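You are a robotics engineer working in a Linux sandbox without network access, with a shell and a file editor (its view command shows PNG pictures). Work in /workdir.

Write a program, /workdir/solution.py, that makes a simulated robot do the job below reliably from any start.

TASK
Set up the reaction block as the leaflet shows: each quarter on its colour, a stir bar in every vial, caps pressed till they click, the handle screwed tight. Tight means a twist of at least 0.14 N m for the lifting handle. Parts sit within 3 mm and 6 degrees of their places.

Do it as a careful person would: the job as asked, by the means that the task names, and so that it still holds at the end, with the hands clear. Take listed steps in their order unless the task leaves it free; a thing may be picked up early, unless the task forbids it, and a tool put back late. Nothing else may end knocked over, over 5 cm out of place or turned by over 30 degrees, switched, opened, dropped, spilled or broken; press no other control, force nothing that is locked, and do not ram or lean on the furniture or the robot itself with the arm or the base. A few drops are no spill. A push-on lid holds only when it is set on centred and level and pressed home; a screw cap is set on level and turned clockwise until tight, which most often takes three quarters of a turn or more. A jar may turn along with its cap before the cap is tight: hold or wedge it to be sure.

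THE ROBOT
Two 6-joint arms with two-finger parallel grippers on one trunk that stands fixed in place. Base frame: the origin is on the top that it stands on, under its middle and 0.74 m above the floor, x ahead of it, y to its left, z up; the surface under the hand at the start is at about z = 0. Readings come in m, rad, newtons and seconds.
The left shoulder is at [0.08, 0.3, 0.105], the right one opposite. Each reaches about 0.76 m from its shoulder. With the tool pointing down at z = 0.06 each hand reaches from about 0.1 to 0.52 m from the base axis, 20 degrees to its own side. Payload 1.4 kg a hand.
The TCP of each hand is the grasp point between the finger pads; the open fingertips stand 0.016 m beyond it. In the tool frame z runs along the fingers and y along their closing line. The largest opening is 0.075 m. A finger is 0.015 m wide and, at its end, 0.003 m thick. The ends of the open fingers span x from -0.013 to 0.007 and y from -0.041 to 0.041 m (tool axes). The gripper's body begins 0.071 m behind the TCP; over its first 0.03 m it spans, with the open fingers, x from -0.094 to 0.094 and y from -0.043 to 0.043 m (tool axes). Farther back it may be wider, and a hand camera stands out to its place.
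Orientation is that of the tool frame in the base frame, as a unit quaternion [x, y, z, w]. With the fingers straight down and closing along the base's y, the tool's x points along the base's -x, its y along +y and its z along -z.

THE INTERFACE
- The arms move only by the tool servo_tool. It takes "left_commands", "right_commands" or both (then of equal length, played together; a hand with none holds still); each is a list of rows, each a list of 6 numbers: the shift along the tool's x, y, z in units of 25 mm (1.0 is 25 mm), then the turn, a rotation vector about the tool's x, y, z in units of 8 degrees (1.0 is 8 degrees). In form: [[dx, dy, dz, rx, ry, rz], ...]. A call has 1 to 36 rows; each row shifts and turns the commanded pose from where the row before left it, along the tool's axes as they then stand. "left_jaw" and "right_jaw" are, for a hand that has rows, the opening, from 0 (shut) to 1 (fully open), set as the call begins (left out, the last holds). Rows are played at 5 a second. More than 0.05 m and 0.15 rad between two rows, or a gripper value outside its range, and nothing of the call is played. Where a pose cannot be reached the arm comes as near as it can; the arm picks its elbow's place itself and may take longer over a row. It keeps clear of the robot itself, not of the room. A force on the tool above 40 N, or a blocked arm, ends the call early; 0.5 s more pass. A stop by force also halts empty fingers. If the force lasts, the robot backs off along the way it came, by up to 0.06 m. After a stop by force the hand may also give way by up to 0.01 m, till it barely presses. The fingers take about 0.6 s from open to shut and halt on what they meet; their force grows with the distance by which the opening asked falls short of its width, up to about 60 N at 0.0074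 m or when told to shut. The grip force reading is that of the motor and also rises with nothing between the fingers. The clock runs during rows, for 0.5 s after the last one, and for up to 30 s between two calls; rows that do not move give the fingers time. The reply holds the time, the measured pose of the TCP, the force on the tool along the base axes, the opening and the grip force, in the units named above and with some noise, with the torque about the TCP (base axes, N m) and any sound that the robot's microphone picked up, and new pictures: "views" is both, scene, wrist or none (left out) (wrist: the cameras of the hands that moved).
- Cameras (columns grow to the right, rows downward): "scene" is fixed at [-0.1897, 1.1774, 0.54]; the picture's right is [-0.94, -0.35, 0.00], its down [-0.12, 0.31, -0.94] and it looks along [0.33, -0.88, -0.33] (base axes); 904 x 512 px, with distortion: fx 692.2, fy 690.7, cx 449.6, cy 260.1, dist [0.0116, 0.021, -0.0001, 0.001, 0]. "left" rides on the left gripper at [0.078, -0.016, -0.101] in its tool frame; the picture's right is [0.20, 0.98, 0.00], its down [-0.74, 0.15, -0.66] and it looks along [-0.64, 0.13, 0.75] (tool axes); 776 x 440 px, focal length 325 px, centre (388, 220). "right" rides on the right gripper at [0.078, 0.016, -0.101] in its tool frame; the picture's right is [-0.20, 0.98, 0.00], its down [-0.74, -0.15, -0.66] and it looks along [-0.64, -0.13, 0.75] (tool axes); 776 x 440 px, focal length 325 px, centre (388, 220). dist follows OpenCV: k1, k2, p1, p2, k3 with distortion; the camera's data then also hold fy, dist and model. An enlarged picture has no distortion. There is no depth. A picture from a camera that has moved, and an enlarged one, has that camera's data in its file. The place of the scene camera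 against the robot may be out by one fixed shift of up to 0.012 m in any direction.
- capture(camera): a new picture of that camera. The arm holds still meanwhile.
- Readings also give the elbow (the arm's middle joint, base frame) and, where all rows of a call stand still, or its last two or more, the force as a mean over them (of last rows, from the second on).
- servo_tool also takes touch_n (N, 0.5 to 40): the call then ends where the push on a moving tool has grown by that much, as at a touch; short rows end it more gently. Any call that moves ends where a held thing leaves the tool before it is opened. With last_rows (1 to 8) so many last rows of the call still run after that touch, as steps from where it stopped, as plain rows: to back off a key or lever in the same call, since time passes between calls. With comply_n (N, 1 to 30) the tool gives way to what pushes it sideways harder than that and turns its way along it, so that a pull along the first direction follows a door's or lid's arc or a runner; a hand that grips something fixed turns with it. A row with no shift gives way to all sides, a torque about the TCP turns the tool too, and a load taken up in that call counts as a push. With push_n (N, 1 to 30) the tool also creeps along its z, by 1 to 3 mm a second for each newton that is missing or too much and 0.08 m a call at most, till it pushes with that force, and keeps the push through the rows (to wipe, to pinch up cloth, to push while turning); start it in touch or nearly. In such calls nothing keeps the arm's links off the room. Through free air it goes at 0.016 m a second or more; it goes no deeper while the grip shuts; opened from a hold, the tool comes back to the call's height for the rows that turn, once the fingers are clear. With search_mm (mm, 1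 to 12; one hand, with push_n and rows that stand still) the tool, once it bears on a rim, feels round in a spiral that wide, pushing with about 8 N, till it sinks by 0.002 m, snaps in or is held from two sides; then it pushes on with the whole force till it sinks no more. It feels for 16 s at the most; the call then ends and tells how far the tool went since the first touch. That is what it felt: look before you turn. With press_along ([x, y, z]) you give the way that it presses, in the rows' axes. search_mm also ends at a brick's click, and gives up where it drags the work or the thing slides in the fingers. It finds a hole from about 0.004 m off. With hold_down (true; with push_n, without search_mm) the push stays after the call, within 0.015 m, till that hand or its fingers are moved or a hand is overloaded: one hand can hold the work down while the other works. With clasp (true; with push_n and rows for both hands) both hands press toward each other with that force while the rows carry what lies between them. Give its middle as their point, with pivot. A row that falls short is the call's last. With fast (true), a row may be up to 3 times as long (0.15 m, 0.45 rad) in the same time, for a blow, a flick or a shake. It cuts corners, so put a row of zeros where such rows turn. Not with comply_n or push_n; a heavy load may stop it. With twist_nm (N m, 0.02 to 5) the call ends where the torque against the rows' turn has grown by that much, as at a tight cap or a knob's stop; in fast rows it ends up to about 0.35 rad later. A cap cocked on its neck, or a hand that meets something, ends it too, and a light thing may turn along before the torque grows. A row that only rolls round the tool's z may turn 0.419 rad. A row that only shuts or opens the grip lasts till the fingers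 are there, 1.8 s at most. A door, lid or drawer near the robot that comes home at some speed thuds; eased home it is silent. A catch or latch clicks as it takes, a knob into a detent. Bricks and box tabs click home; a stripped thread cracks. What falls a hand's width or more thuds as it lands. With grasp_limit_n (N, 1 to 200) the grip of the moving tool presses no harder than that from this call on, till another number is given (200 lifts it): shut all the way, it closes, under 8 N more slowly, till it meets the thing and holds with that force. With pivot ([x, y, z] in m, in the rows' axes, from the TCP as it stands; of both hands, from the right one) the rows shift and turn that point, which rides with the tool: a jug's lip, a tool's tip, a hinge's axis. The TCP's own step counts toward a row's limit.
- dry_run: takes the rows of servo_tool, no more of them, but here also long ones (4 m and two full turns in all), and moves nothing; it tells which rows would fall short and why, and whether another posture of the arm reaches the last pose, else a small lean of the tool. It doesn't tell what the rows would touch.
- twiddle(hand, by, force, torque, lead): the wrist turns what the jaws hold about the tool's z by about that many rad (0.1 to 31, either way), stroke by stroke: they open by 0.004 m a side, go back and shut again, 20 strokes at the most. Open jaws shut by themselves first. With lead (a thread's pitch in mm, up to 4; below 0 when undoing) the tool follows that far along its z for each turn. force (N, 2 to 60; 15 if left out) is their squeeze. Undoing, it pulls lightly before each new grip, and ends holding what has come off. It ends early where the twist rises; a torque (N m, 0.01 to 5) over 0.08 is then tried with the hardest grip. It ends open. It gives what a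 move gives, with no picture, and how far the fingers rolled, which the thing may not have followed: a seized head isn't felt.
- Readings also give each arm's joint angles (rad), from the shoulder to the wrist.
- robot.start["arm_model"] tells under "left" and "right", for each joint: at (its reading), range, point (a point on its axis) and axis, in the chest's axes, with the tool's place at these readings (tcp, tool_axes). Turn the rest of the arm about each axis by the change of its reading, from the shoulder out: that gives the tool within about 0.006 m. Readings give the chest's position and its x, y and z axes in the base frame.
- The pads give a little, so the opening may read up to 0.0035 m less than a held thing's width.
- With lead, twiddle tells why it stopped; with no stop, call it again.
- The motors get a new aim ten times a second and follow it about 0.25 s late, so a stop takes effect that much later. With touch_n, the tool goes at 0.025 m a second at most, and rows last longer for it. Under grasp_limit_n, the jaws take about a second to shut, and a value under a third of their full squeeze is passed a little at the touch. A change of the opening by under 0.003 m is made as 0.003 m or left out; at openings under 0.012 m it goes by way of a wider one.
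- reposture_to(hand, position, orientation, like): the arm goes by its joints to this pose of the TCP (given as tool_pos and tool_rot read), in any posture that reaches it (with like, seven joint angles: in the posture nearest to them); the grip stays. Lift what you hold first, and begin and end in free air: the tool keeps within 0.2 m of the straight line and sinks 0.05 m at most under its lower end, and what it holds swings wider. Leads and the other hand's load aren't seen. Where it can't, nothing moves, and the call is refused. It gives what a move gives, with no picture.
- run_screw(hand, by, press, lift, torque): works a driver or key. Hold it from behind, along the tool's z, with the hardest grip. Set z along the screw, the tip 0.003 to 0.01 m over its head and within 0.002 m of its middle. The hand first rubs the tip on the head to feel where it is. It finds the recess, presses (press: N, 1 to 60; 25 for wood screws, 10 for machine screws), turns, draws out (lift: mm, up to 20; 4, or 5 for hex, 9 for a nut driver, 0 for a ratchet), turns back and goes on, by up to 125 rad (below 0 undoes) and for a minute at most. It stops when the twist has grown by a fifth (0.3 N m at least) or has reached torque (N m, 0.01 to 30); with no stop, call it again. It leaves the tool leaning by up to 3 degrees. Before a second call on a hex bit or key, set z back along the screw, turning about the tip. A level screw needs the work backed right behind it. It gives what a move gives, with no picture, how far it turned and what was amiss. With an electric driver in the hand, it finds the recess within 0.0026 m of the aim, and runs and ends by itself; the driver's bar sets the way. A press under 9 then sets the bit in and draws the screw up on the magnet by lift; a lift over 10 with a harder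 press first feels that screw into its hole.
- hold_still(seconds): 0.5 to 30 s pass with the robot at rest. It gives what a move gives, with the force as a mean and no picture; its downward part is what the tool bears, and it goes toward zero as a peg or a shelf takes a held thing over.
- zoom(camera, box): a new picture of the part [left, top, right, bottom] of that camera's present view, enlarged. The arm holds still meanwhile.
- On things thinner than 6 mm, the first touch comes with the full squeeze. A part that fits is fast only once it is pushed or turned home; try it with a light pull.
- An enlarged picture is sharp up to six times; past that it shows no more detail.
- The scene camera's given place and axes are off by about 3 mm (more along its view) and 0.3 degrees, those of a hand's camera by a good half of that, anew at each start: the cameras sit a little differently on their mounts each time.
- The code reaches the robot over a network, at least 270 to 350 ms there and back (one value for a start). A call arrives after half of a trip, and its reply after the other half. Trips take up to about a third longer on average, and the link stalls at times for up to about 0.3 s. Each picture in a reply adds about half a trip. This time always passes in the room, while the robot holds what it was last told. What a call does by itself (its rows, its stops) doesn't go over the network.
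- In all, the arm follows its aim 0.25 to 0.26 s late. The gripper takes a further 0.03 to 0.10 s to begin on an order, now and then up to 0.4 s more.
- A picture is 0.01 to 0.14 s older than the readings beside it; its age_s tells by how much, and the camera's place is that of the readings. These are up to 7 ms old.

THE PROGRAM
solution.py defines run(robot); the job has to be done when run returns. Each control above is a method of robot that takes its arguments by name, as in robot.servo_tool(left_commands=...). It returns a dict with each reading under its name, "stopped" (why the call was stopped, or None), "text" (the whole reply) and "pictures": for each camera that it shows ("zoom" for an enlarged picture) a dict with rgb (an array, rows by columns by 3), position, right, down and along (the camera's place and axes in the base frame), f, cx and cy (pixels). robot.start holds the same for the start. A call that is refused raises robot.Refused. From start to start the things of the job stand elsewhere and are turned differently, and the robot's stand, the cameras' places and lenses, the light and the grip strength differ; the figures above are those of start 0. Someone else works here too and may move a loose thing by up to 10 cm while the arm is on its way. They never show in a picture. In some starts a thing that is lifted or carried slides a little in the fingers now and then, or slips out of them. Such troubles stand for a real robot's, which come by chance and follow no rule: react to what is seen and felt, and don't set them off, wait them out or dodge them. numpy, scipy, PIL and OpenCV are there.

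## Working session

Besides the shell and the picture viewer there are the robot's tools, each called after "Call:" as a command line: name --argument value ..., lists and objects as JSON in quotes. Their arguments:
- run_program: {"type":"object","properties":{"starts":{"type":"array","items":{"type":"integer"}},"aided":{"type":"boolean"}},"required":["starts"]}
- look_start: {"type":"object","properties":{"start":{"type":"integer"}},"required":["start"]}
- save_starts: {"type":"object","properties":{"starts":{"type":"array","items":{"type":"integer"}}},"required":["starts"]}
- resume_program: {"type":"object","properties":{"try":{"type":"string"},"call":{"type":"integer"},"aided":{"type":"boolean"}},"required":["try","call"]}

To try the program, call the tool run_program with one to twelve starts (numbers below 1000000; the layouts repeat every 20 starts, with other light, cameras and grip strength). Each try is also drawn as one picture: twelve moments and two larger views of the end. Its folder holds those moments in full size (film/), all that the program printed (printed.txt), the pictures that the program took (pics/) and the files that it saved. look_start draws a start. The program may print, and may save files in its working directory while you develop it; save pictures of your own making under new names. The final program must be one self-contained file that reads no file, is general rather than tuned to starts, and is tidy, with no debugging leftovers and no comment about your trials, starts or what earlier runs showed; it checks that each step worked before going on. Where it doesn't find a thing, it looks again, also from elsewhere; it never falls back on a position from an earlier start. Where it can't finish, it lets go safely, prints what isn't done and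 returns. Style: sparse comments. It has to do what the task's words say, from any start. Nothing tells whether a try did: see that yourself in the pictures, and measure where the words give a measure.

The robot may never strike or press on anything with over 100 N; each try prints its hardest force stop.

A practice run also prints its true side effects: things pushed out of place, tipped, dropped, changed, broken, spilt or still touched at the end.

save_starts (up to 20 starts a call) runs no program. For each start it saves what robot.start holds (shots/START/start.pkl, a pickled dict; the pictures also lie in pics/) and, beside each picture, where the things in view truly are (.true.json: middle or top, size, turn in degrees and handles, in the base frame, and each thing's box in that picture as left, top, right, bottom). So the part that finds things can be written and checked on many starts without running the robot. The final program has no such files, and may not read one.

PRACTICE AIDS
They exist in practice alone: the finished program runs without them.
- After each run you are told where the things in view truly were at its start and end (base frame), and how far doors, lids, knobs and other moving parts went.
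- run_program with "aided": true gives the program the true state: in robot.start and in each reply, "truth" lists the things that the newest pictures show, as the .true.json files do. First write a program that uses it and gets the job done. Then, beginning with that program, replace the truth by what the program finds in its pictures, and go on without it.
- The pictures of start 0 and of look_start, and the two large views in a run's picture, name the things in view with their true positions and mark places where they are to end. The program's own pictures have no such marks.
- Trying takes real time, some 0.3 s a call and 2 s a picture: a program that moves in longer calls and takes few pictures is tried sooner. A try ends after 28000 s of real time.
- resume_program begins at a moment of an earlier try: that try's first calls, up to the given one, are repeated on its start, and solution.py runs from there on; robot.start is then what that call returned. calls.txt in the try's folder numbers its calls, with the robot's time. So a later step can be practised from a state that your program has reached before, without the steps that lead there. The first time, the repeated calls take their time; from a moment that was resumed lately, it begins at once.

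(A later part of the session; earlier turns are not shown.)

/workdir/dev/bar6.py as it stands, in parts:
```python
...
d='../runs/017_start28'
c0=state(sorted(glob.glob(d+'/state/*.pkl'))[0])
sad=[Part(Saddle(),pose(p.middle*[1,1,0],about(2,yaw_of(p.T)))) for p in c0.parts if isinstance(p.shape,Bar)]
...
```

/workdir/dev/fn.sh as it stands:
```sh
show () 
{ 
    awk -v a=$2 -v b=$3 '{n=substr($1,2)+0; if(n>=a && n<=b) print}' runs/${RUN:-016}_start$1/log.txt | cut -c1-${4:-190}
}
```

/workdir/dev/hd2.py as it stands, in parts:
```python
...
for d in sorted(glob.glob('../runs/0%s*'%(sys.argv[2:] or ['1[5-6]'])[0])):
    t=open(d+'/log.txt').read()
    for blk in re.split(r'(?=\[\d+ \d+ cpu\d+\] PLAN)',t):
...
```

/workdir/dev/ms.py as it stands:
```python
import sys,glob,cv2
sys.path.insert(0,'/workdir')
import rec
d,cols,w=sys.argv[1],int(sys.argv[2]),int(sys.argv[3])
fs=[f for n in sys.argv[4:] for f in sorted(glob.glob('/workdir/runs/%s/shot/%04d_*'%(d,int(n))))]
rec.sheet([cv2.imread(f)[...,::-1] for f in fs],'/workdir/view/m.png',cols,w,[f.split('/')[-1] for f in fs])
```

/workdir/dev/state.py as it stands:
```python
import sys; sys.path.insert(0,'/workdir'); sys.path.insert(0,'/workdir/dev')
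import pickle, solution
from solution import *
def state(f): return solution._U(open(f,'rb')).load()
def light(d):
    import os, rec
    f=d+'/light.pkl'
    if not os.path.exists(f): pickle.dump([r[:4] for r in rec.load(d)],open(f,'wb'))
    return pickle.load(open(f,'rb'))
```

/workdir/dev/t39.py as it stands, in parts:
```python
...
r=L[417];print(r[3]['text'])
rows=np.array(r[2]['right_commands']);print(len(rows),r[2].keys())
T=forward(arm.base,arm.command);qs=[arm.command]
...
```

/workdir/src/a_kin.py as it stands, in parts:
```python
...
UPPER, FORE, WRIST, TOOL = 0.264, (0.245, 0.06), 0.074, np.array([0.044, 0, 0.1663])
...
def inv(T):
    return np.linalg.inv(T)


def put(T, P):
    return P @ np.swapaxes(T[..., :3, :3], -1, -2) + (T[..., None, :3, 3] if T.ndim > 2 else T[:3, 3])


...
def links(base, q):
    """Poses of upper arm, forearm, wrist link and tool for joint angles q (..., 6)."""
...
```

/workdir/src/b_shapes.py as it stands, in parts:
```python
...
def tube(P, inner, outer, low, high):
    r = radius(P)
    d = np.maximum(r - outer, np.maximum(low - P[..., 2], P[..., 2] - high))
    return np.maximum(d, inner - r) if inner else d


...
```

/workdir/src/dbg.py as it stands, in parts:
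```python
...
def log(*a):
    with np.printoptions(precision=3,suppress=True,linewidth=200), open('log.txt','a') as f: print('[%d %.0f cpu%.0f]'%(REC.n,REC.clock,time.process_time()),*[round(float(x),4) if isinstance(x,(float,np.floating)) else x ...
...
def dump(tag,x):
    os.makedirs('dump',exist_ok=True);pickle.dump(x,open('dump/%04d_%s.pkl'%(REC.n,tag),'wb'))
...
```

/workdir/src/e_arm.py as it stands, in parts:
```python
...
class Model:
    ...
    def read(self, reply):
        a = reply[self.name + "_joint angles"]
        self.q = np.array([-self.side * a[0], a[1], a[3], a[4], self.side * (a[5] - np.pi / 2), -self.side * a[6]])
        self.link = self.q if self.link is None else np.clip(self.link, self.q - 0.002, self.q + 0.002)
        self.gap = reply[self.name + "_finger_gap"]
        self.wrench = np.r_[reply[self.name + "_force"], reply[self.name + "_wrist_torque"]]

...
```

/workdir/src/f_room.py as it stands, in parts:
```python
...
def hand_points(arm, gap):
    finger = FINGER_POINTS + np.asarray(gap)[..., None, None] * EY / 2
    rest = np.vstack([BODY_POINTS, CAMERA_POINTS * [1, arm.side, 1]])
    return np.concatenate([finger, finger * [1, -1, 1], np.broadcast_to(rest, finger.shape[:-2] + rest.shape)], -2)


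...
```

```bash
cd /workdir; python3 dev/ms.py 018_start52 2 776 382 386 397 399; sed -n '387,396p' runs/018_start52/calls.txt | cut -c1-150; cat src/a_kin.py | sed -n '75,143p'
```

```text
387 896.6 s servo_tool
388 898.2 s servo_tool
389 900.3 s servo_tool
390 902.9 s servo_tool
391 904.6 s servo_tool
392 907.8 s servo_tool
393 909.5 s servo_tool
394 910.7 s servo_tool
395 912.4 s servo_tool
396 914.2 s servo_tool
    T = T.copy()
    T[..., :3, 3] += d
    return T


def nudged(T, x):
    return pose(T[:3, 3] + x[:3], turn(x[3:]) @ T[:3, :3])


def change(A, B):
    return np.r_[B[:3, 3] - A[:3, 3], turn_of(B[:3, :3] @ A[:3, :3].T)]


def differ(A, B, shift, angle):
    return norm(change(A, B) / np.repeat([shift, angle], 3)) > 1


def yaw_of(T):
    return np.arctan2(T[1, 0], T[0, 0])


def tilt_of(T):
    return np.arccos(np.clip(T[2, 2], -1, 1))


def heading(a):
    return np.stack([np.cos(a), np.sin(a), 0 * a], -1)


def links(base, q):
    """Poses of upper arm, forearm, wrist link and tool for joint angles q (..., 6)."""
    q = np.asarray(q, float)
    Z = about(2, q[..., 0])
    upper = pose(base + Z @ [SHOULDER[0], 0, SHOULDER[1]], Z @ about(1, q[..., 1]))
    fore = upper @ pose([0, 0, UPPER], about(1, q[..., 2] - np.pi / 2))
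    wrist = fore @ pose([FORE[0], 0, FORE[1]], about(1, q[..., 3]))
    hand = wrist @ pose([WRIST, 0, 0], about(2, q[..., 4]) @ about(0, q[..., 5]))
    return upper, fore, wrist, hand @ pose(TOOL_AXES @ TOOL, TOOL_AXES)


def forward(base, q):
    return links(base, q)[3]


def inverse(base, T):
    W = T[..., :3, 3] - T[..., :3, :3] @ TOOL - base
    azimuth = np.arctan2(W[..., 1], W[..., 0])
    M = about(2, -azimuth) @ T[..., :3, :3] @ TOOL_AXES.T
    pitch = np.arctan2(-M[..., 2, 0], M[..., 0, 0])
    r = np.hypot(W[..., 0], W[..., 1]) - SHOULDER[0] - WRIST * np.cos(pitch)
    h = W[..., 2] - SHOULDER[1] + WRIST * np.sin(pitch)
    fore = np.hypot(*FORE)
    bend = np.arccos(np.clip((r * r + h * h - UPPER ** 2 - fore ** 2) / (2 * UPPER * fore), -1, 1))
    shoulder = np.arctan2(r, h) - np.arctan2(fore * np.sin(bend), UPPER + fore * np.cos(bend))
    elbow = bend + np.arctan2(FORE[1], FORE[0])
    return np.stack([azimuth, shoulder, elbow, wrap(pitch - shoulder - elbow + np.pi / 2),
                     np.arcsin(np.clip(M[..., 1, 0], -1, 1)), np.arctan2(-M[..., 1, 2], M[..., 1, 1])], -1)


def leeway(q):
    return np.minimum(q - LOW, HIGH - q).min(-1)


def aimed(base, p, tilt=0.0, roll=0.0, side=0.0):
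    """Tool pose at p, leaning away from the arm's base by tilt and to its left by side."""
    Z = about(2, np.arctan2(p[1] - base[1], p[0] - base[0]))
    return pose(p, Z @ about(1, -tilt) @ about(0, side) @ np.diag([-1.0, 1, -1]) @ about(2, roll))
```

View /workdir/view/m.png

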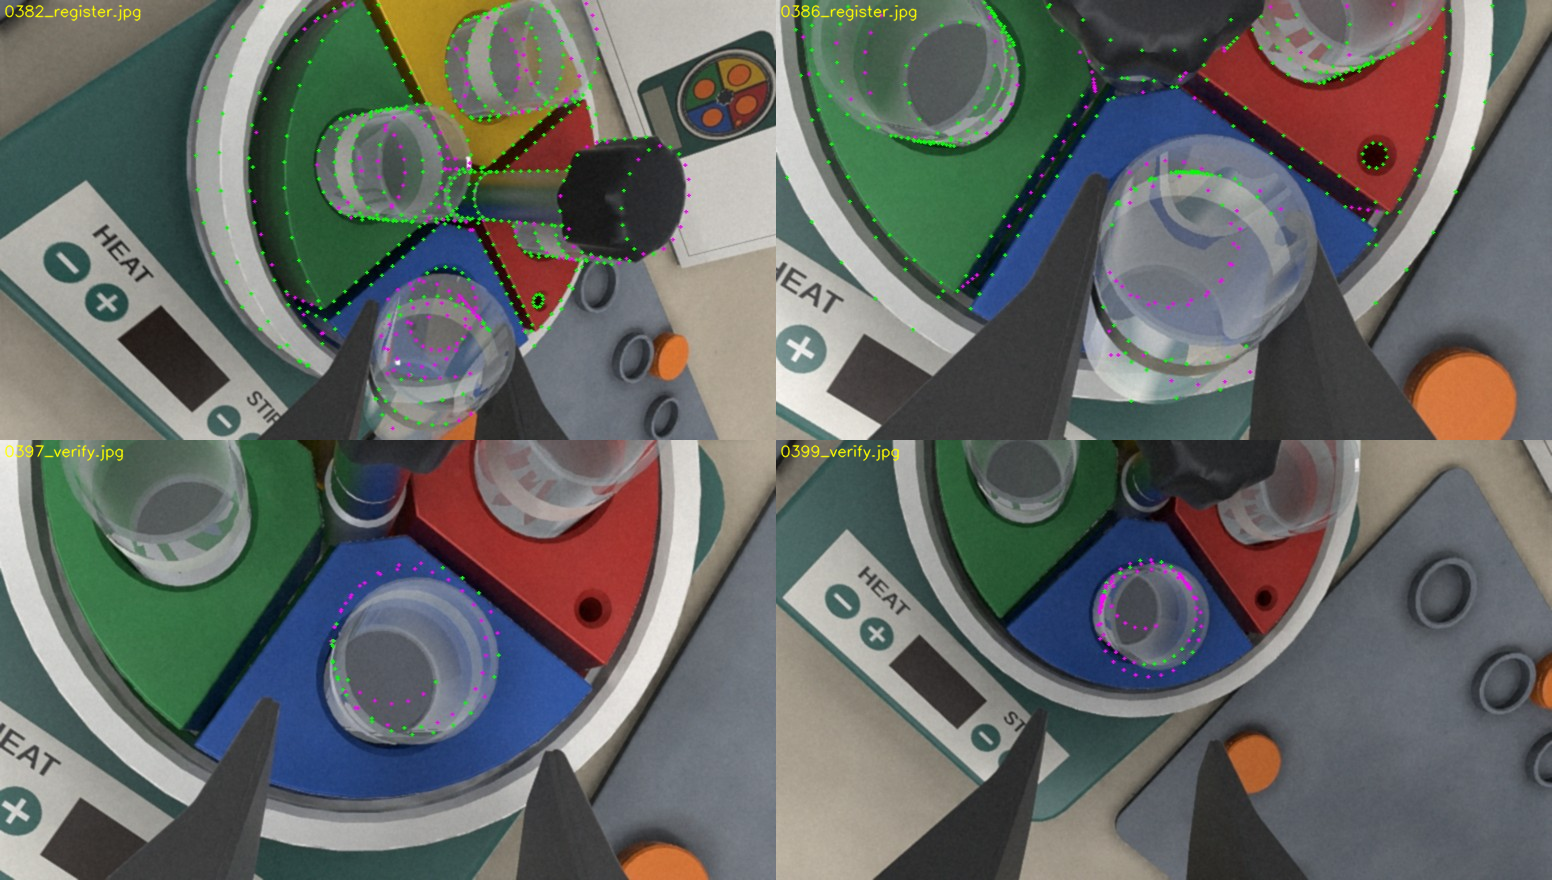

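```bash
cd /workdir; source dev/fn.sh; RUN=018 show 50 325 480 200 | grep -E "PLAN|STOPPED|TROUBLE|at grasp|gap" | sed 's/out of reach: row . //; s/cpu[0-9]*//' | cut -c1-150;  RUN=018 show 44 478 495 200 | grep -E "PLAN|STOPPED|at grasp" | cut -c1-150; RUN=018 show 46 445 460 200 | grep -E "PLAN|STOPPED|at grasp" | cut -c1-150; ls dev/ | tr '\n' ' '
```

```text
[329 786 ] PLAN Vial label 4.0899 right [ 197.87  -215.448   15.371] tilt 52.5  [372.329 140.901  75.162]
[338 812 ] STOPPED (row 4: the arm would meet the robot's body; short by 0.003 m and 0.0 rad)
[338 812 ] at grasp [-6.409  2.436  9.299] [-6.409  2.436  9.299] [-1.9   0.    2.4  -0.06 -0.03 -0.04]
[340 815 ] TROUBLE the grip failed
[340 815 ] PLAN Vial label 4.7818 right [ 199.501 -214.243   11.67 ] tilt 52.5  [372.329 140.901  75.162]
[346 831 ] STOPPED (row 2: the arm would meet the robot's body; short by 0.004 m and 0.0 rad)
[346 831 ] at grasp [-11.405   1.119  14.351] [-11.405   1.119  14.351] [ 1.5  -1.6   1.9   0.    0.01 -0.01]
[348 834 ] TROUBLE the grip failed
[348 834 ] PLAN Vial label 5.9555 right [ 199.294 -214.191   11.326] tilt 52.5  [372.329 140.901  75.162]
[353 850 ] STOPPED (row 1: the arm would meet the robot's body; short by 0.004 m and 0.0 rad)
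[353 850 ] at grasp [-11.882   0.267  15.944] [-11.882   0.267  15.944] [ 1.6  -2.    0.4  -0.04  0.03  0.08]
[355 852 ] TROUBLE the grip failed
[355 852 ] PLAN Vial label 6.7893 right [ 199.053 -214.983   10.477] tilt 75.0  [372.329 140.901  75.162]
[362 878 ] STOPPED (row 3: the arm would meet the robot's body; short by 0.004 m and 0.0 rad)
[362 878 ] at grasp [-3.147  2.619  8.365] [-3.147  2.619  8.365] [-1.7   1.3   1.2  -0.04  0.05 -0.06]
[364 881 ] TROUBLE the grip failed
[364 881 ] PLAN Vial label 7.0701 right [ 197.334 -214.664   12.645] tilt 52.5  [372.329 140.901  75.162]
[374 914 ] at grasp [-3.485 -0.161  4.296] [-1.691  1.258  3.664] [-2.2   1.5   2.1  -0.06 -0.01 -0.1 ]
[377 918 ] TROUBLE the grip failed
[377 918 ] PLAN Vial label 7.0922 right [ 540.211 -124.736   13.58 ] tilt 120.0 relay [189.814  26.186  13.813]
[385 941 ] at grasp [-0.909 -0.904  1.68 ] [-0.909 -0.904  1.68 ] [-10.7   -3.4   -0.4   -0.04  -0.02  -0.09]
[386 943 ] gap 0.0267 0.0272
[395 961 ] PLAN Vial label 3.6863 left [168.     48.     13.813] tilt 45.0  [372.329 140.901  75.162]
[402 988 ] at grasp [-0.319  1.501 -1.912] [-0.319  1.501 -1.912] [-1.2   0.8   2.5   0.07  0.01  0.05]
[403 990 ] gap 0.0267 0.0272
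[419 1016 ] PLAN Vial label 5.0382 left [ 198.028 -215.209   14.62 ] tilt 52.5  [320.141 139.159  75.733]
[424 1035 ] STOPPED (row 2: the arm would meet the robot's body; short by 0.003 m and 0.0 rad)
[425 1036 ] STOPPED (row 1: the arm would meet the robot's body; short by 0.011 m and 0.035 rad)
[426 1038 ] STOPPED (row 1: the arm would meet the robot's body; short by 0.01 m and 0.035 rad)
[427 1039 ] STOPPED (row 1: the arm would meet the robot's body; short by 0.004 m and 0.017 rad)
[428 1040 ] STOPPED (row 1: the arm would meet the robot's body; short by 0.014 m and 0.017 rad)
[428 1040 ] at grasp [-13.55    9.727  19.51 ] [-13.55    9.727  19.51 ] [-0.4  -1.    1.2   0.03  0.    0.02]
[430 1042 ] STOPPED (row 2: the arm would meet the other arm; short by 0.004 m and 0.0 rad)
[430 1042 ] TROUBLE the grip failed
[430 1042 ] PLAN Vial label 6.032 left [ 202.476 -215.831   14.791] tilt 52.5  [320.141 139.159  75.733]
[431 1051 ] STOPPED (row 1: the arm would meet the other arm; short by 0.017 m and 0.035 rad)
[437 1058 ] STOPPED (row 1: the arm would meet the robot's body; short by 0.005 m and 0.017 rad)
[437 1058 ] at grasp [-14.564   2.299  18.966] [-14.564   2.299  18.966] [-0.5   2.7  -1.1  -0.02  0.01  0.05]
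[439 1060 ] TROUBLE the grip failed
[439 1060 ] PLAN Vial label 7.0232 left [ 202.829 -216.137   14.275] tilt 52.5  [320.141 139.159  75.733]
[442 1073 ] STOPPED (row 1: the arm would meet the robot's body; short by 0.009 m and 0.017 rad)
[443 1074 ] STOPPED (row 1: the arm would meet the robot's body; short by 0.014 m and 0.017 rad)
[444 1075 ] STOPPED (row 1: the arm would meet the robot's body; short by 0.012 m and 0.017 rad)
[445 1076 ] STOPPED (row 1: the arm would meet the robot's body; short by 0.005 m and 0.0 rad)
[446 1078 ] STOPPED (row 1: the arm would meet the robot's body; short by 0.014 m and 0.017 rad)
[446 1078 ] at grasp [-16.684   4.739  20.078] [-16.684   4.739  20.078] [-0.7  -0.4   1.3   0.   -0.03  0.05]
[448 1080 ] TROUBLE the grip failed
[448 1080 ] PLAN Vial label 7.1764 right [ 203.52  -215.697   14.892] tilt 82.5 relay [168.     78.85   13.813]
[453 1105 ] at grasp [-1.451 -1.014 -0.538] [-1.451 -1.014 -0.538] [-1.7   1.    1.3  -0.04  0.04 -0.1 ]
[454 1107 ] gap 0.0269 0.0272
[463 1123 ] PLAN Vial label 2.4333 right [168.     48.     13.813] tilt 52.5  [320.141 139.159  75.733]
[468 1132 ] at grasp [0.016 1.025 0.825] [0.016 1.025 0.825] [-0.7  -4.2   0.6  -0.07  0.03  0.05]
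[469 1134 ] gap 0.0267 0.0272
[483 1068 cpu107] PLAN Bar label 3.397 right [ 289.644 -273.503   15.802] tilt 37.5  [376.704  -1.632 146.704]
[486 1077 cpu107] STOPPED out of reach: row 4 (row 4: the arm would meet the robot's body; short by 0.006 m and 0.017 rad)
[488 1078 cpu107] STOPPED out of reach: row 1 (row 1: the arm would meet the robot's body; short by 0.005 m and 0.017 rad)
[489 1079 cpu107] STOPPED out of reach: row 1 (row 1: the arm would meet the robot's body; short by 0.011 m and 0.017 rad)
[492 1084 cpu107] at grasp [-1.426 -0.526 -2.336] [-1.426 -0.526 -2.336] [-0.5   0.8   2.2  -0.01  0.12 -0.1 ]
[450 1034 cpu83] PLAN Bar label 3.0015 right [ 295.008 -288.852   15.372] tilt 37.5  [368.955  48.68  145.281]
[453 1042 cpu83] STOPPED out of reach: row 3 (row 3: the arm would meet the robot's body; short by 0.004 m and 0.017 rad)
[455 1044 cpu83] STOPPED out of reach: row 1 (row 1: the arm would meet the robot's body; short by 0.006 m and 0.017 rad)
[459 1051 cpu83] at grasp [ 1.199 -0.281 -2.545] [ 1.199 -0.281 -2.545] [-0.8  -1.6   1.3   0.03  0.03  0.09]
bar1.py bar2.py bar3.py bar4.py bar5.py bar6.py cal1.pkl cal1.py cal2.py calls.py cap0.py cap1.py capgeo.py capgeo2.py capt.py capv.py carry.py catch.py chain.py cmd1.py cmd2.py common.py cover.py crops.py data.py dims.pkl dims.py dims2.py dims3.py find1.py find2.py fn.sh green.py hd1.py hd2.py held.py holder_dims.py hviews.pkl i1.py insp.py insp2.py insp3.py joints.py joints2.py joints3.py joints4.py keys.py kind.py lead.py lead2.py level.py low1.py mosaic.py ms.py near.py own.py plan1.py plan2.py replay.py resume.txt rp.py rv.py short1.py short2.py show1.py slides.py sounds.py state.py steep.py sync1.py t23.py t32.py t39.py tr1.py tr2.py tr3.py tr4.py trim1.py trima.pkl trimb.pkl tumble1.py v2.py v3.pkl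 v3.py v4.py v5.py v6.py vial1.py why.py x_run.py x_run_old.py x_settle.py x_survey.py x_trim.py 
```

```bash
cd /workdir/dev; cat > own3.py <<'E'
from state import *
import glob,re
np.set_printoptions(precision=1,suppress=True,linewidth=220)
out=[]
for d in sorted(glob.glob('../runs/01[3-9]_*')+glob.glob('../runs/02*_*')):
    txt=open(d+'/log.txt').read()
    ns=[(int(a),b) for a,b in re.findall(r"\[(\d+) .*would meet (the robot's body|the other arm|[a-z ]*)",txt)]
    if not ns: continue
    L=light(d);c=state(sorted(glob.glob(d+'/state/*.pkl'))[0])
    for n,what in ns:
        r=L[n];arm=c.arms['right_commands' in r[2]]
        for a in c.arms:a.read(r[3])
        upper,_,_,tool=links(arm.base,arm.q);H=hand_points(arm,arm.gap);P=put(tool,H)
        ds=[tube(put(inv(upper),P),0,.055,0,UPPER),tube(P-arm.base,0,.065,0,.165),tube(P,0,.065,0,.6)]
        print(d[8:],n,what[4:9],arm.name[0],'q',np.degrees(arm.q),'tcp',tool[:3,3]*1e3,'gap %.0f'%(arm.gap*1e3),'own',np.array([x.min()*1e3 for x in ds]),'at',H[np.min(ds,0).argmin()]*1e3)
        out.append((d,n,what,arm.name,arm.q,arm.gap,c.arms[arm.name=='left'].q))
pickle.dump(out,open('own3.pkl','wb'))
E
python3 own3.py
```

```text
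Traceback (most recent call last):
  File "/workdir/dev/own3.py", line 6, in <module>
    txt=open(d+'/log.txt').read()
        ~~~~^^^^^^^^^^^^^^
FileNotFoundError: [Errno 2] No such file or directory: '../runs/014_start0/log.txt'
```

```bash
cd /workdir/dev; sed -i "s#glob.glob('../runs/01\[3-9\]_\*')#glob.glob('../runs/01[5-9]_*')#" own3.py; python3 own3.py; sed -n '1,22p' ../src/a_kin.py
```

```text
015_start10 318 robot r q [ 61.5 -43.9 154.9  51.6 -33.9  63.6] tcp [ 178.7 -207.2   34.2] gap 41 own [28.8 11.  99.2] at [  9. -43. -90.]
015_start11 471 robot r q [ 39.9 -51.4 156.9  31.3 -25.6  29.2] tcp [ 245.3 -213.6   66. ] gap 29 own [ 55.3  23.1 145.2] at [  94.   -0. -118.]
015_start11 472 robot r q [ 39.9 -51.3 156.9  31.3 -25.6  29.2] tcp [ 245.3 -213.7   65.7] gap 29 own [ 55.3  23.  145.2] at [  94.   -0. -118.]
015_start11 473 robot r q [ 39.9 -51.3 156.9  31.3 -25.6  29.2] tcp [ 245.3 -213.7   65.7] gap 29 own [ 55.3  23.  145.2] at [  94.   -0. -118.]
015_start11 474 robot r q [ 39.9 -51.3 156.9  31.3 -25.6  29.2] tcp [ 245.3 -213.7   65.7] gap 29 own [ 55.3  23.  145.2] at [  94.   -0. -118.]
015_start11 475 robot r q [ 39.9 -51.3 156.9  31.3 -25.6  29.2] tcp [ 245.3 -213.7   65.7] gap 29 own [ 55.3  23.  145.2] at [  94.   -0. -118.]
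015_start2 406 robot r q [ 26.4 -51.6 157.4  32.1 -17.1  18.1] tcp [ 248.9 -246.1   56.4] gap 28 own [ 48.5  -2.  175.6] at [  94.   -0. -118.]
015_start2 407 robot r q [ 26.4 -51.6 157.4  32.1 -17.1  18.1] tcp [ 248.9 -246.1   56.4] gap 28 own [ 48.5  -2.  175.6] at [  94.   -0. -118.]
015_start2 408 robot r q [ 26.4 -51.6 157.4  32.1 -17.1  18.1] tcp [ 248.9 -246.1   56.4] gap 28 own [ 48.5  -2.  175.6] at [  94.   -0. -118.]
015_start2 409 robot r q [ 26.4 -51.6 157.4  32.1 -17.1  18.1] tcp [ 248.9 -246.1   56.4] gap 28 own [ 48.5  -2.  175.6] at [  94.   -0. -118.]
015_start2 410 robot r q [ 26.4 -51.6 157.4  32.1 -17.1  18.1] tcp [ 248.9 -246.1   56.4] gap 28 own [ 48.5  -2.  175.6] at [  94.   -0. -118.]
015_start2 557 robot r q [ -8.7 -30.8 141.5  41.3   0.6  -0.7] tcp [ 266.8 -330.4   68.5] gap 46 own [  5.6   5.7 246.4] at [  94.   16. -118.]
015_start5 486 robot r q [ 14.3 -44.4 149.6  36.2  -6.6  12.3] tcp [ 259.8 -259.1   72.8] gap 28 own [ 28.   -0.2 192. ] at [  94.   -0. -118.]
015_start5 487 robot r q [ 14.3 -44.4 149.6  36.2  -6.6  12.3] tcp [ 259.8 -259.1   72.8] gap 28 own [ 28.   -0.2 192. ] at [  94.   -0. -118.]
015_start7 566 robot r q [-14.9 -34.7 146.1  42.7  16.  -31.9] tcp [ 250.7 -326.5   56.2] gap 46 own [ 16.8   0.9 286.2] at [  94.   31. -118.]
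015_start7 567 robot r q [-14.9 -34.7 146.1  42.7  16.  -31.9] tcp [ 250.7 -326.5   56.2] gap 46 own [ 16.8   0.9 286.2] at [  94.   31. -118.]
015_start7 568 robot r q [-14.9 -34.7 146.1  42.7  16.  -31.9] tcp [ 250.7 -326.5   56.2] gap 46 own [ 16.8   0.9 286.2] at [  94.   31. -118.]
015_start7 569 robot r q [-14.9 -34.7 146.1  42.7  16.  -31.9] tcp [ 250.7 -326.5   56.2] gap 46 own [ 16.8   0.9 286.2] at [  94.   31. -118.]
015_start7 570 robot r q [-14.9 -34.8 146.1  42.7  16.  -31.9] tcp [ 250.8 -326.5   56.4] gap 46 own [ 16.8   0.9 286.2] at [  94.   31. -118.]
015_start9 119 robot l q [-18.  -23.5 135.7  54.6  -3.9  11.3] tcp [227.8 242.7  66.3] gap 25 own [ -5.4  -6.3 221.4] at [  94.  -31. -102.]
015_start9 120 robot l q [-18.  -23.3 135.7  54.5  -3.9  11.3] tcp [228.1 242.6  65.8] gap 25 own [ -5.1  -6.4 221.6] at [  94.  -16. -118.]
015_start9 121 robot l q [-18.  -23.3 135.7  54.5  -3.9  11.3] tcp [228.1 242.6  65.8] gap 25 own [ -5.1  -6.4 221.6] at [  94.  -16. -118.]
015_start9 122 robot l q [-18.  -23.3 135.7  54.5  -3.9  11.3] tcp [228.1 242.6  65.8] gap 25 own [ -5.1  -6.4 221.6] at [  94.  -16. -118.]
015_start9 123 robot l q [-18.  -23.3 135.7  54.5  -3.9  11.3] tcp [228.1 242.6  65.8] gap 25 own [ -5.1  -6.4 221.6] at [  94.  -16. -118.]
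015_start9 446 robot r q [ 29.1 -49.9 156.9  31.  -20.9  21.3] tcp [ 253.6 -243.1   59. ] gap 28 own [ 54.7   7.5 170. ] at [  94.   -0. -118.]
016_start32 581 robot r q [  2.7 -32.3 143.1  39.5  -0.7   1.8] tcp [ 269.9 -290.8   66.8] gap 28 own [ 11.9   5.1 227.2] at [  94.   -0. -118.]
016_start32 583 robot r q [  2.7 -32.3 143.2  39.5  -0.7   1.8] tcp [ 269.7 -290.8   66.4] gap 28 own [ 12.    4.9 227.1] at [  94.   -0. -118.]
016_start32 584 robot r q [  2.7 -32.3 143.2  39.5  -0.7   1.8] tcp [ 269.7 -290.8   66.4] gap 28 own [ 12.    4.9 227.1] at [  94.   -0. -118.]
016_start32 585 robot r q [  2.6 -32.3 143.2  39.5  -0.7   1.8] tcp [ 269.7 -291.2   66.4] gap 28 own [ 12.    4.9 227.3] at [  94.   -0. -118.]
016_start32 586 robot r q [  2.6 -32.3 143.2  39.5  -0.7   1.8] tcp [ 269.7 -291.2   66.4] gap 28 own [ 12.    4.9 227.3] at [  94.   -0. -118.]
016_start32 587 robot r q [  2.6 -32.3 143.2  39.5  -0.7   1.8] tcp [ 269.7 -291.2   66.4] gap 28 own [ 12.    4.9 227.3] at [  94.   -0. -118.]
016_start32 589 robot r q [  2.6 -32.3 143.2  39.5  -0.7   1.8] tcp [ 269.7 -291.2   66.4] gap 28 own [ 12.    4.9 227.3] at [  94.   -0. -118.]
016_start32 590 robot r q [  2.6 -32.3 143.2  39.5  -0.7   1.8] tcp [ 269.7 -291.2   66.4] gap 28 own [ 12.    4.9 227.3] at [  94.   -0. -118.]
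018_start44 486 robot r q [ 10.2 -41.6 149.6  36.5  -5.   12.6] tcp [ 258.7 -269.3   63.1] gap 28 own [ 26.7  -0.5 195.1] at [  94.   -0. -118.]
018_start44 488 robot r q [ 10.1 -41.3 150.5  35.3  -5.   12. ] tcp [ 259.3 -270.    58.7] gap 28 own [ 30.   -0.9 196.6] at [  94.   -0. -118.]
018_start44 489 robot r q [ 10.1 -41.3 150.5  35.3  -5.   12. ] tcp [ 259.3 -270.    58.7] gap 28 own [ 30.   -0.9 196.6] at [  94.   -0. -118.]
018_start46 453 robot r q [  4.1 -38.6 145.7  36.5   3.1   2.6] tcp [ 272.8 -273.7   77.6] gap 28 own [ 19.5   4.  219.6] at [  94.   -0. -118.]
018_start46 455 robot r q [  3.9 -38.6 146.2  35.7   3.5   1.9] tcp [ 273.8 -273.9   75.9] gap 28 own [ 21.7   4.6 221.3] at [  94.   -0. -118.]
018_start50 338 robot r q [ 61.5 -43.4 156.   49.9 -33.4  63.7] tcp [ 178.2 -205.3   28.5] gap 41 own [29.8 11.9 97.7] at [  9. -43. -90.]
018_start50 346 robot r q [ 64.5 -43.9 155.1  53.1 -34.7  65.9] tcp [ 172.8 -206.5   32.9] gap 41 own [27.5  7.4 99.4] at [  9. -43. -90.]
018_start50 353 robot r q [ 64.2 -44.5 155.   53.8 -34.5  66.1] tcp [ 172.2 -208.    34. ] gap 41 own [26.4  6.  99.9] at [  9. -43. -90.]
018_start50 362 robot r q [  71.9  -24.9  149.8   62.2  -16.2 -101. ] tcp [ 182.4 -208.6   32.6] gap 41 own [20.2  0.3 95.5] at [-94.   47.4 -57. ]
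018_start50 424 robot l q [-84.9  43.   65.3  56.3  40.3 -75.1] tcp [ 179.2 -192.5   55.2] gap 42 own [168.  372.1  96.7] at [ -22.8   21.2 -190. ]
018_start50 425 robot l q [-84.9  43.   65.3  56.1  40.3 -75.1] tcp [ 179.3 -193.4   55.4] gap 42 own [168.2 372.3  96.9] at [ -22.8   21.2 -190. ]
018_start50 426 robot l q [-84.9  43.   65.3  56.1  40.3 -75.1] tcp [ 179.3 -193.4   55.4] gap 42 own [168.2 372.3  96.9] at [ -22.8   21.2 -190. ]
018_start50 427 robot l q [-84.9  43.   65.3  56.1  40.3 -75.1] tcp [ 179.3 -193.4   55.4] gap 42 own [168.2 372.3  96.9] at [ -22.8   21.2 -190. ]
018_start50 428 robot l q [-84.9  43.   65.5  55.7  40.3 -75.1] tcp [ 179.4 -194.2   54.8] gap 42 own [168.8 372.5  97.1] at [ -22.8   21.2 -190. ]
018_start50 430 other l q [-86.   42.9  64.7  56.6  40.1 -76.6] tcp [ 169.4 -197.5   58.7] gap 42 own [166.4 372.4  93.9] at [ -44.   30. -190.]
018_start50 431 other l q [-86.1  42.9  64.5  56.6  40.1 -76.6] tcp [ 168.4 -198.4   59.6] gap 42 own [166.  372.7  93.7] at [ -44.   30. -190.]
018_start50 437 robot l q [-84.9  43.   66.   53.1  39.7 -74.6] tcp [ 178.6 -201.9   53.8] gap 42 own [171.4 374.3  99.2] at [ -22.8   21.2 -190. ]
018_start50 442 robot l q [-85.4  43.   65.   54.9  40.3 -75.6] tcp [ 175.3 -200.9   58.4] gap 42 own [168.1 373.9  97.2] at [ -22.8   21.2 -190. ]
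018_start50 443 robot l q [-85.2  43.   65.6  54.6  40.3 -75.4] tcp [ 177.2 -198.7   55.3] gap 42 own [169.6 373.4  97.3] at [ -22.8   21.2 -190. ]
018_start50 444 robot l q [-85.2  43.   65.6  54.6  40.3 -75.4] tcp [ 177.2 -198.7   55.3] gap 42 own [169.6 373.4  97.3] at [ -22.8   21.2 -190. ]
018_start50 445 robot l q [-85.2  43.   65.6  54.6  40.3 -75.4] tcp [ 177.2 -198.7   55.3] gap 42 own [169.6 373.4  97.3] at [ -22.8   21.2 -190. ]
018_start50 446 robot l q [-85.2  43.   65.6  54.6  40.3 -75.4] tcp [ 177.2 -198.7   55.3] gap 42 own [169.6 373.4  97.3] at [ -22.8   21.2 -190. ]
import contextlib
import copy
import functools
import itertools

import cv2
import numpy as np
from scipy.optimize import least_squares
from scipy.spatial.transform import Rotation

DEG = np.pi / 180
EX, EY, EZ = np.eye(3)

# Arm joints: azimuth, shoulder, elbow, wrist pitch, wrist yaw, roll.
SHOULDER = (0.02, 0.1051)
UPPER, FORE, WRIST, TOOL = 0.264, (0.245, 0.06), 0.074, np.array([0.044, 0, 0.1663])
LOW = np.array([-2.5, -1.2, 0.72, -1.5, -1.45, -2.05])
HIGH = np.array([2.5, 2.0, 3.0, 1.536, 1.45, 2.05])
TOOL_AXES = np.array([[0.0, 0, 1], [0, 1, 0], [-1, 0, 0]])


def unit(v):
```

```bash
cd /workdir; wc -l src/*.py; cat build.sh; cat dev/x_run.py; cat src/dbg.py
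```

```text
   143 src/a_kin.py
   295 src/b_shapes.py
    81 src/c_view.py
   190 src/d_fit.py
    55 src/dbg.py
   239 src/e_arm.py
   144 src/f_room.py
   311 src/g_find.py
   172 src/h_cell.py
   256 src/i_plan.py
   579 src/j_job.py
  2465 total
#!/bin/bash
# build.sh EXTRA... : concatenates src/[a-z]_*.py and the extras into solution.py
cd /workdir; cat src/[a-z]_*.py "$@" > solution.py; python3 -m py_compile solution.py && wc -l solution.py
_run=run
def run(robot):
    robot=Recorder(robot)
    try: _run(robot);log('DONE')
    except Exception: log(traceback.format_exc());print('FAILED')
import pickle, os, time, traceback
class Recorder:
    def __init__(s, robot):
        globals()['REC']=s; s.clock=0; s.r=robot; s.start=robot.start; s.Refused=robot.Refused; s.n=0; s.f=open('rec.pkl','wb'); s.keep('start',{},robot.start)
    def keep(s,name,k,r):
        pics={}
        if r.get('truth') and r.get('pictures'): s.true=r['truth']
        for c,p in (r.get('pictures') or {}).items():
            pics[c]={a:b for a,b in p.items() if a!='rgb'}
            pics[c]['png']=cv2.imencode('.webp',p['rgb'][...,::-1],[cv2.IMWRITE_WEBP_QUALITY,101])[1] if False else cv2.imencode('.png',p['rgb'][...,::-1],[cv2.IMWRITE_PNG_COMPRESSION,1])[1]
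        pickle.dump((s.n,name,k,{a:b for a,b in r.items() if a!='pictures'},pics),s.f); s.f.flush()
    true=[]
    def nearest(s,part):
        key={'Ring':'ring','Quarter':part.shape.paint+' q','Handle':'handle','Vial':'glass','Cap':'cap','Probe':'probe','Bar':'bar','Stirrer':'stirrer'}[type(part.shape).__name__]
        T=[t for t in s.true if key in t['name']]
        return min(T,key=lambda t:norm(np.array(t['centre'])-part.middle)) if T else None
    def truth(s,part):
        t=s.nearest(part)
        return t and (t['centre'],t['tilt'])
    def __getattr__(s,name):
        def f(**k):
            s.n+=1
            if s.clock>2100: raise RuntimeError('too long')
            try: r=getattr(s.r,name)(**k)
            except s.Refused as e:
                s.keep(name,k,{'refused':str(e)}); raise
            s.clock=r.get('clock',s.clock); s.keep(name,k,r); return r
        return f
def log(*a):
    with np.printoptions(precision=3,suppress=True,linewidth=200), open('log.txt','a') as f: print('[%d %.0f cpu%.0f]'%(REC.n,REC.clock,time.process_time()),*[round(float(x),4) if isinstance(x,(float,np.floating)) else x for x in a],file=f)
def tr(part,ref=None):
    def err(p):
        t=REC.nearest(p)
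        c=put(p.T,np.array([-.022,0,.059])) if isinstance(p.shape,Stirrer) else put(p.T,about(2,np.pi/4).T@np.array([.0314,.0314,.017])-EX*PITCH_CIRCLE) if isinstance(p.shape,Quarter) else p.middle
        return (np.array(t['centre'])-c,t['tilt']) if t else (np.zeros(3)*np.nan,-1)
    e,t=err(part)
    return 'TR %s tilt %d/%.0f'%(np.round((e-(err(ref)[0] if ref else 0))*1e3,1),t,np.degrees(tilt_of(part.T)))
def dump(tag,x):
    os.makedirs('dump',exist_ok=True);pickle.dump(x,open('dump/%04d_%s.pkl'%(REC.n,tag),'wb'))
def shot(v,tag):
    im=v.smooth.copy()
    for t in getattr(v,'traces',[]):
        for uv,o in zip(t.uv,t.agreement()): cv2.circle(im,tuple(np.round(np.clip(uv,-999,9999)*16).astype(int)),20,(0,255,0) if o>.5 else (255,0,255),-1,cv2.LINE_AA,4)
    os.makedirs('shot',exist_ok=True);cv2.imwrite('shot/%04d_%s.jpg'%(REC.n,tag.replace(' ','')),im[...,::-1],[cv2.IMWRITE_JPEG_QUALITY,90])
class _P(pickle.Pickler):
    def persistent_id(s,o):
        if isinstance(o,Recorder): return 'robot'
        if isinstance(o,type) and globals().get(o.__name__) is o and o.__module__==Part.__module__: return o.__name__
class _U(pickle.Unpickler):
    def persistent_load(s,k): return globals().get('REC') if k=='robot' else globals()[k]
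def checkpoint(job):
    v,job.views=job.views,[]
    os.makedirs('state',exist_ok=True)
    with open('state/%04d.pkl'%REC.n,'wb') as f: _P(f).dump(job)
    job.views=v
```

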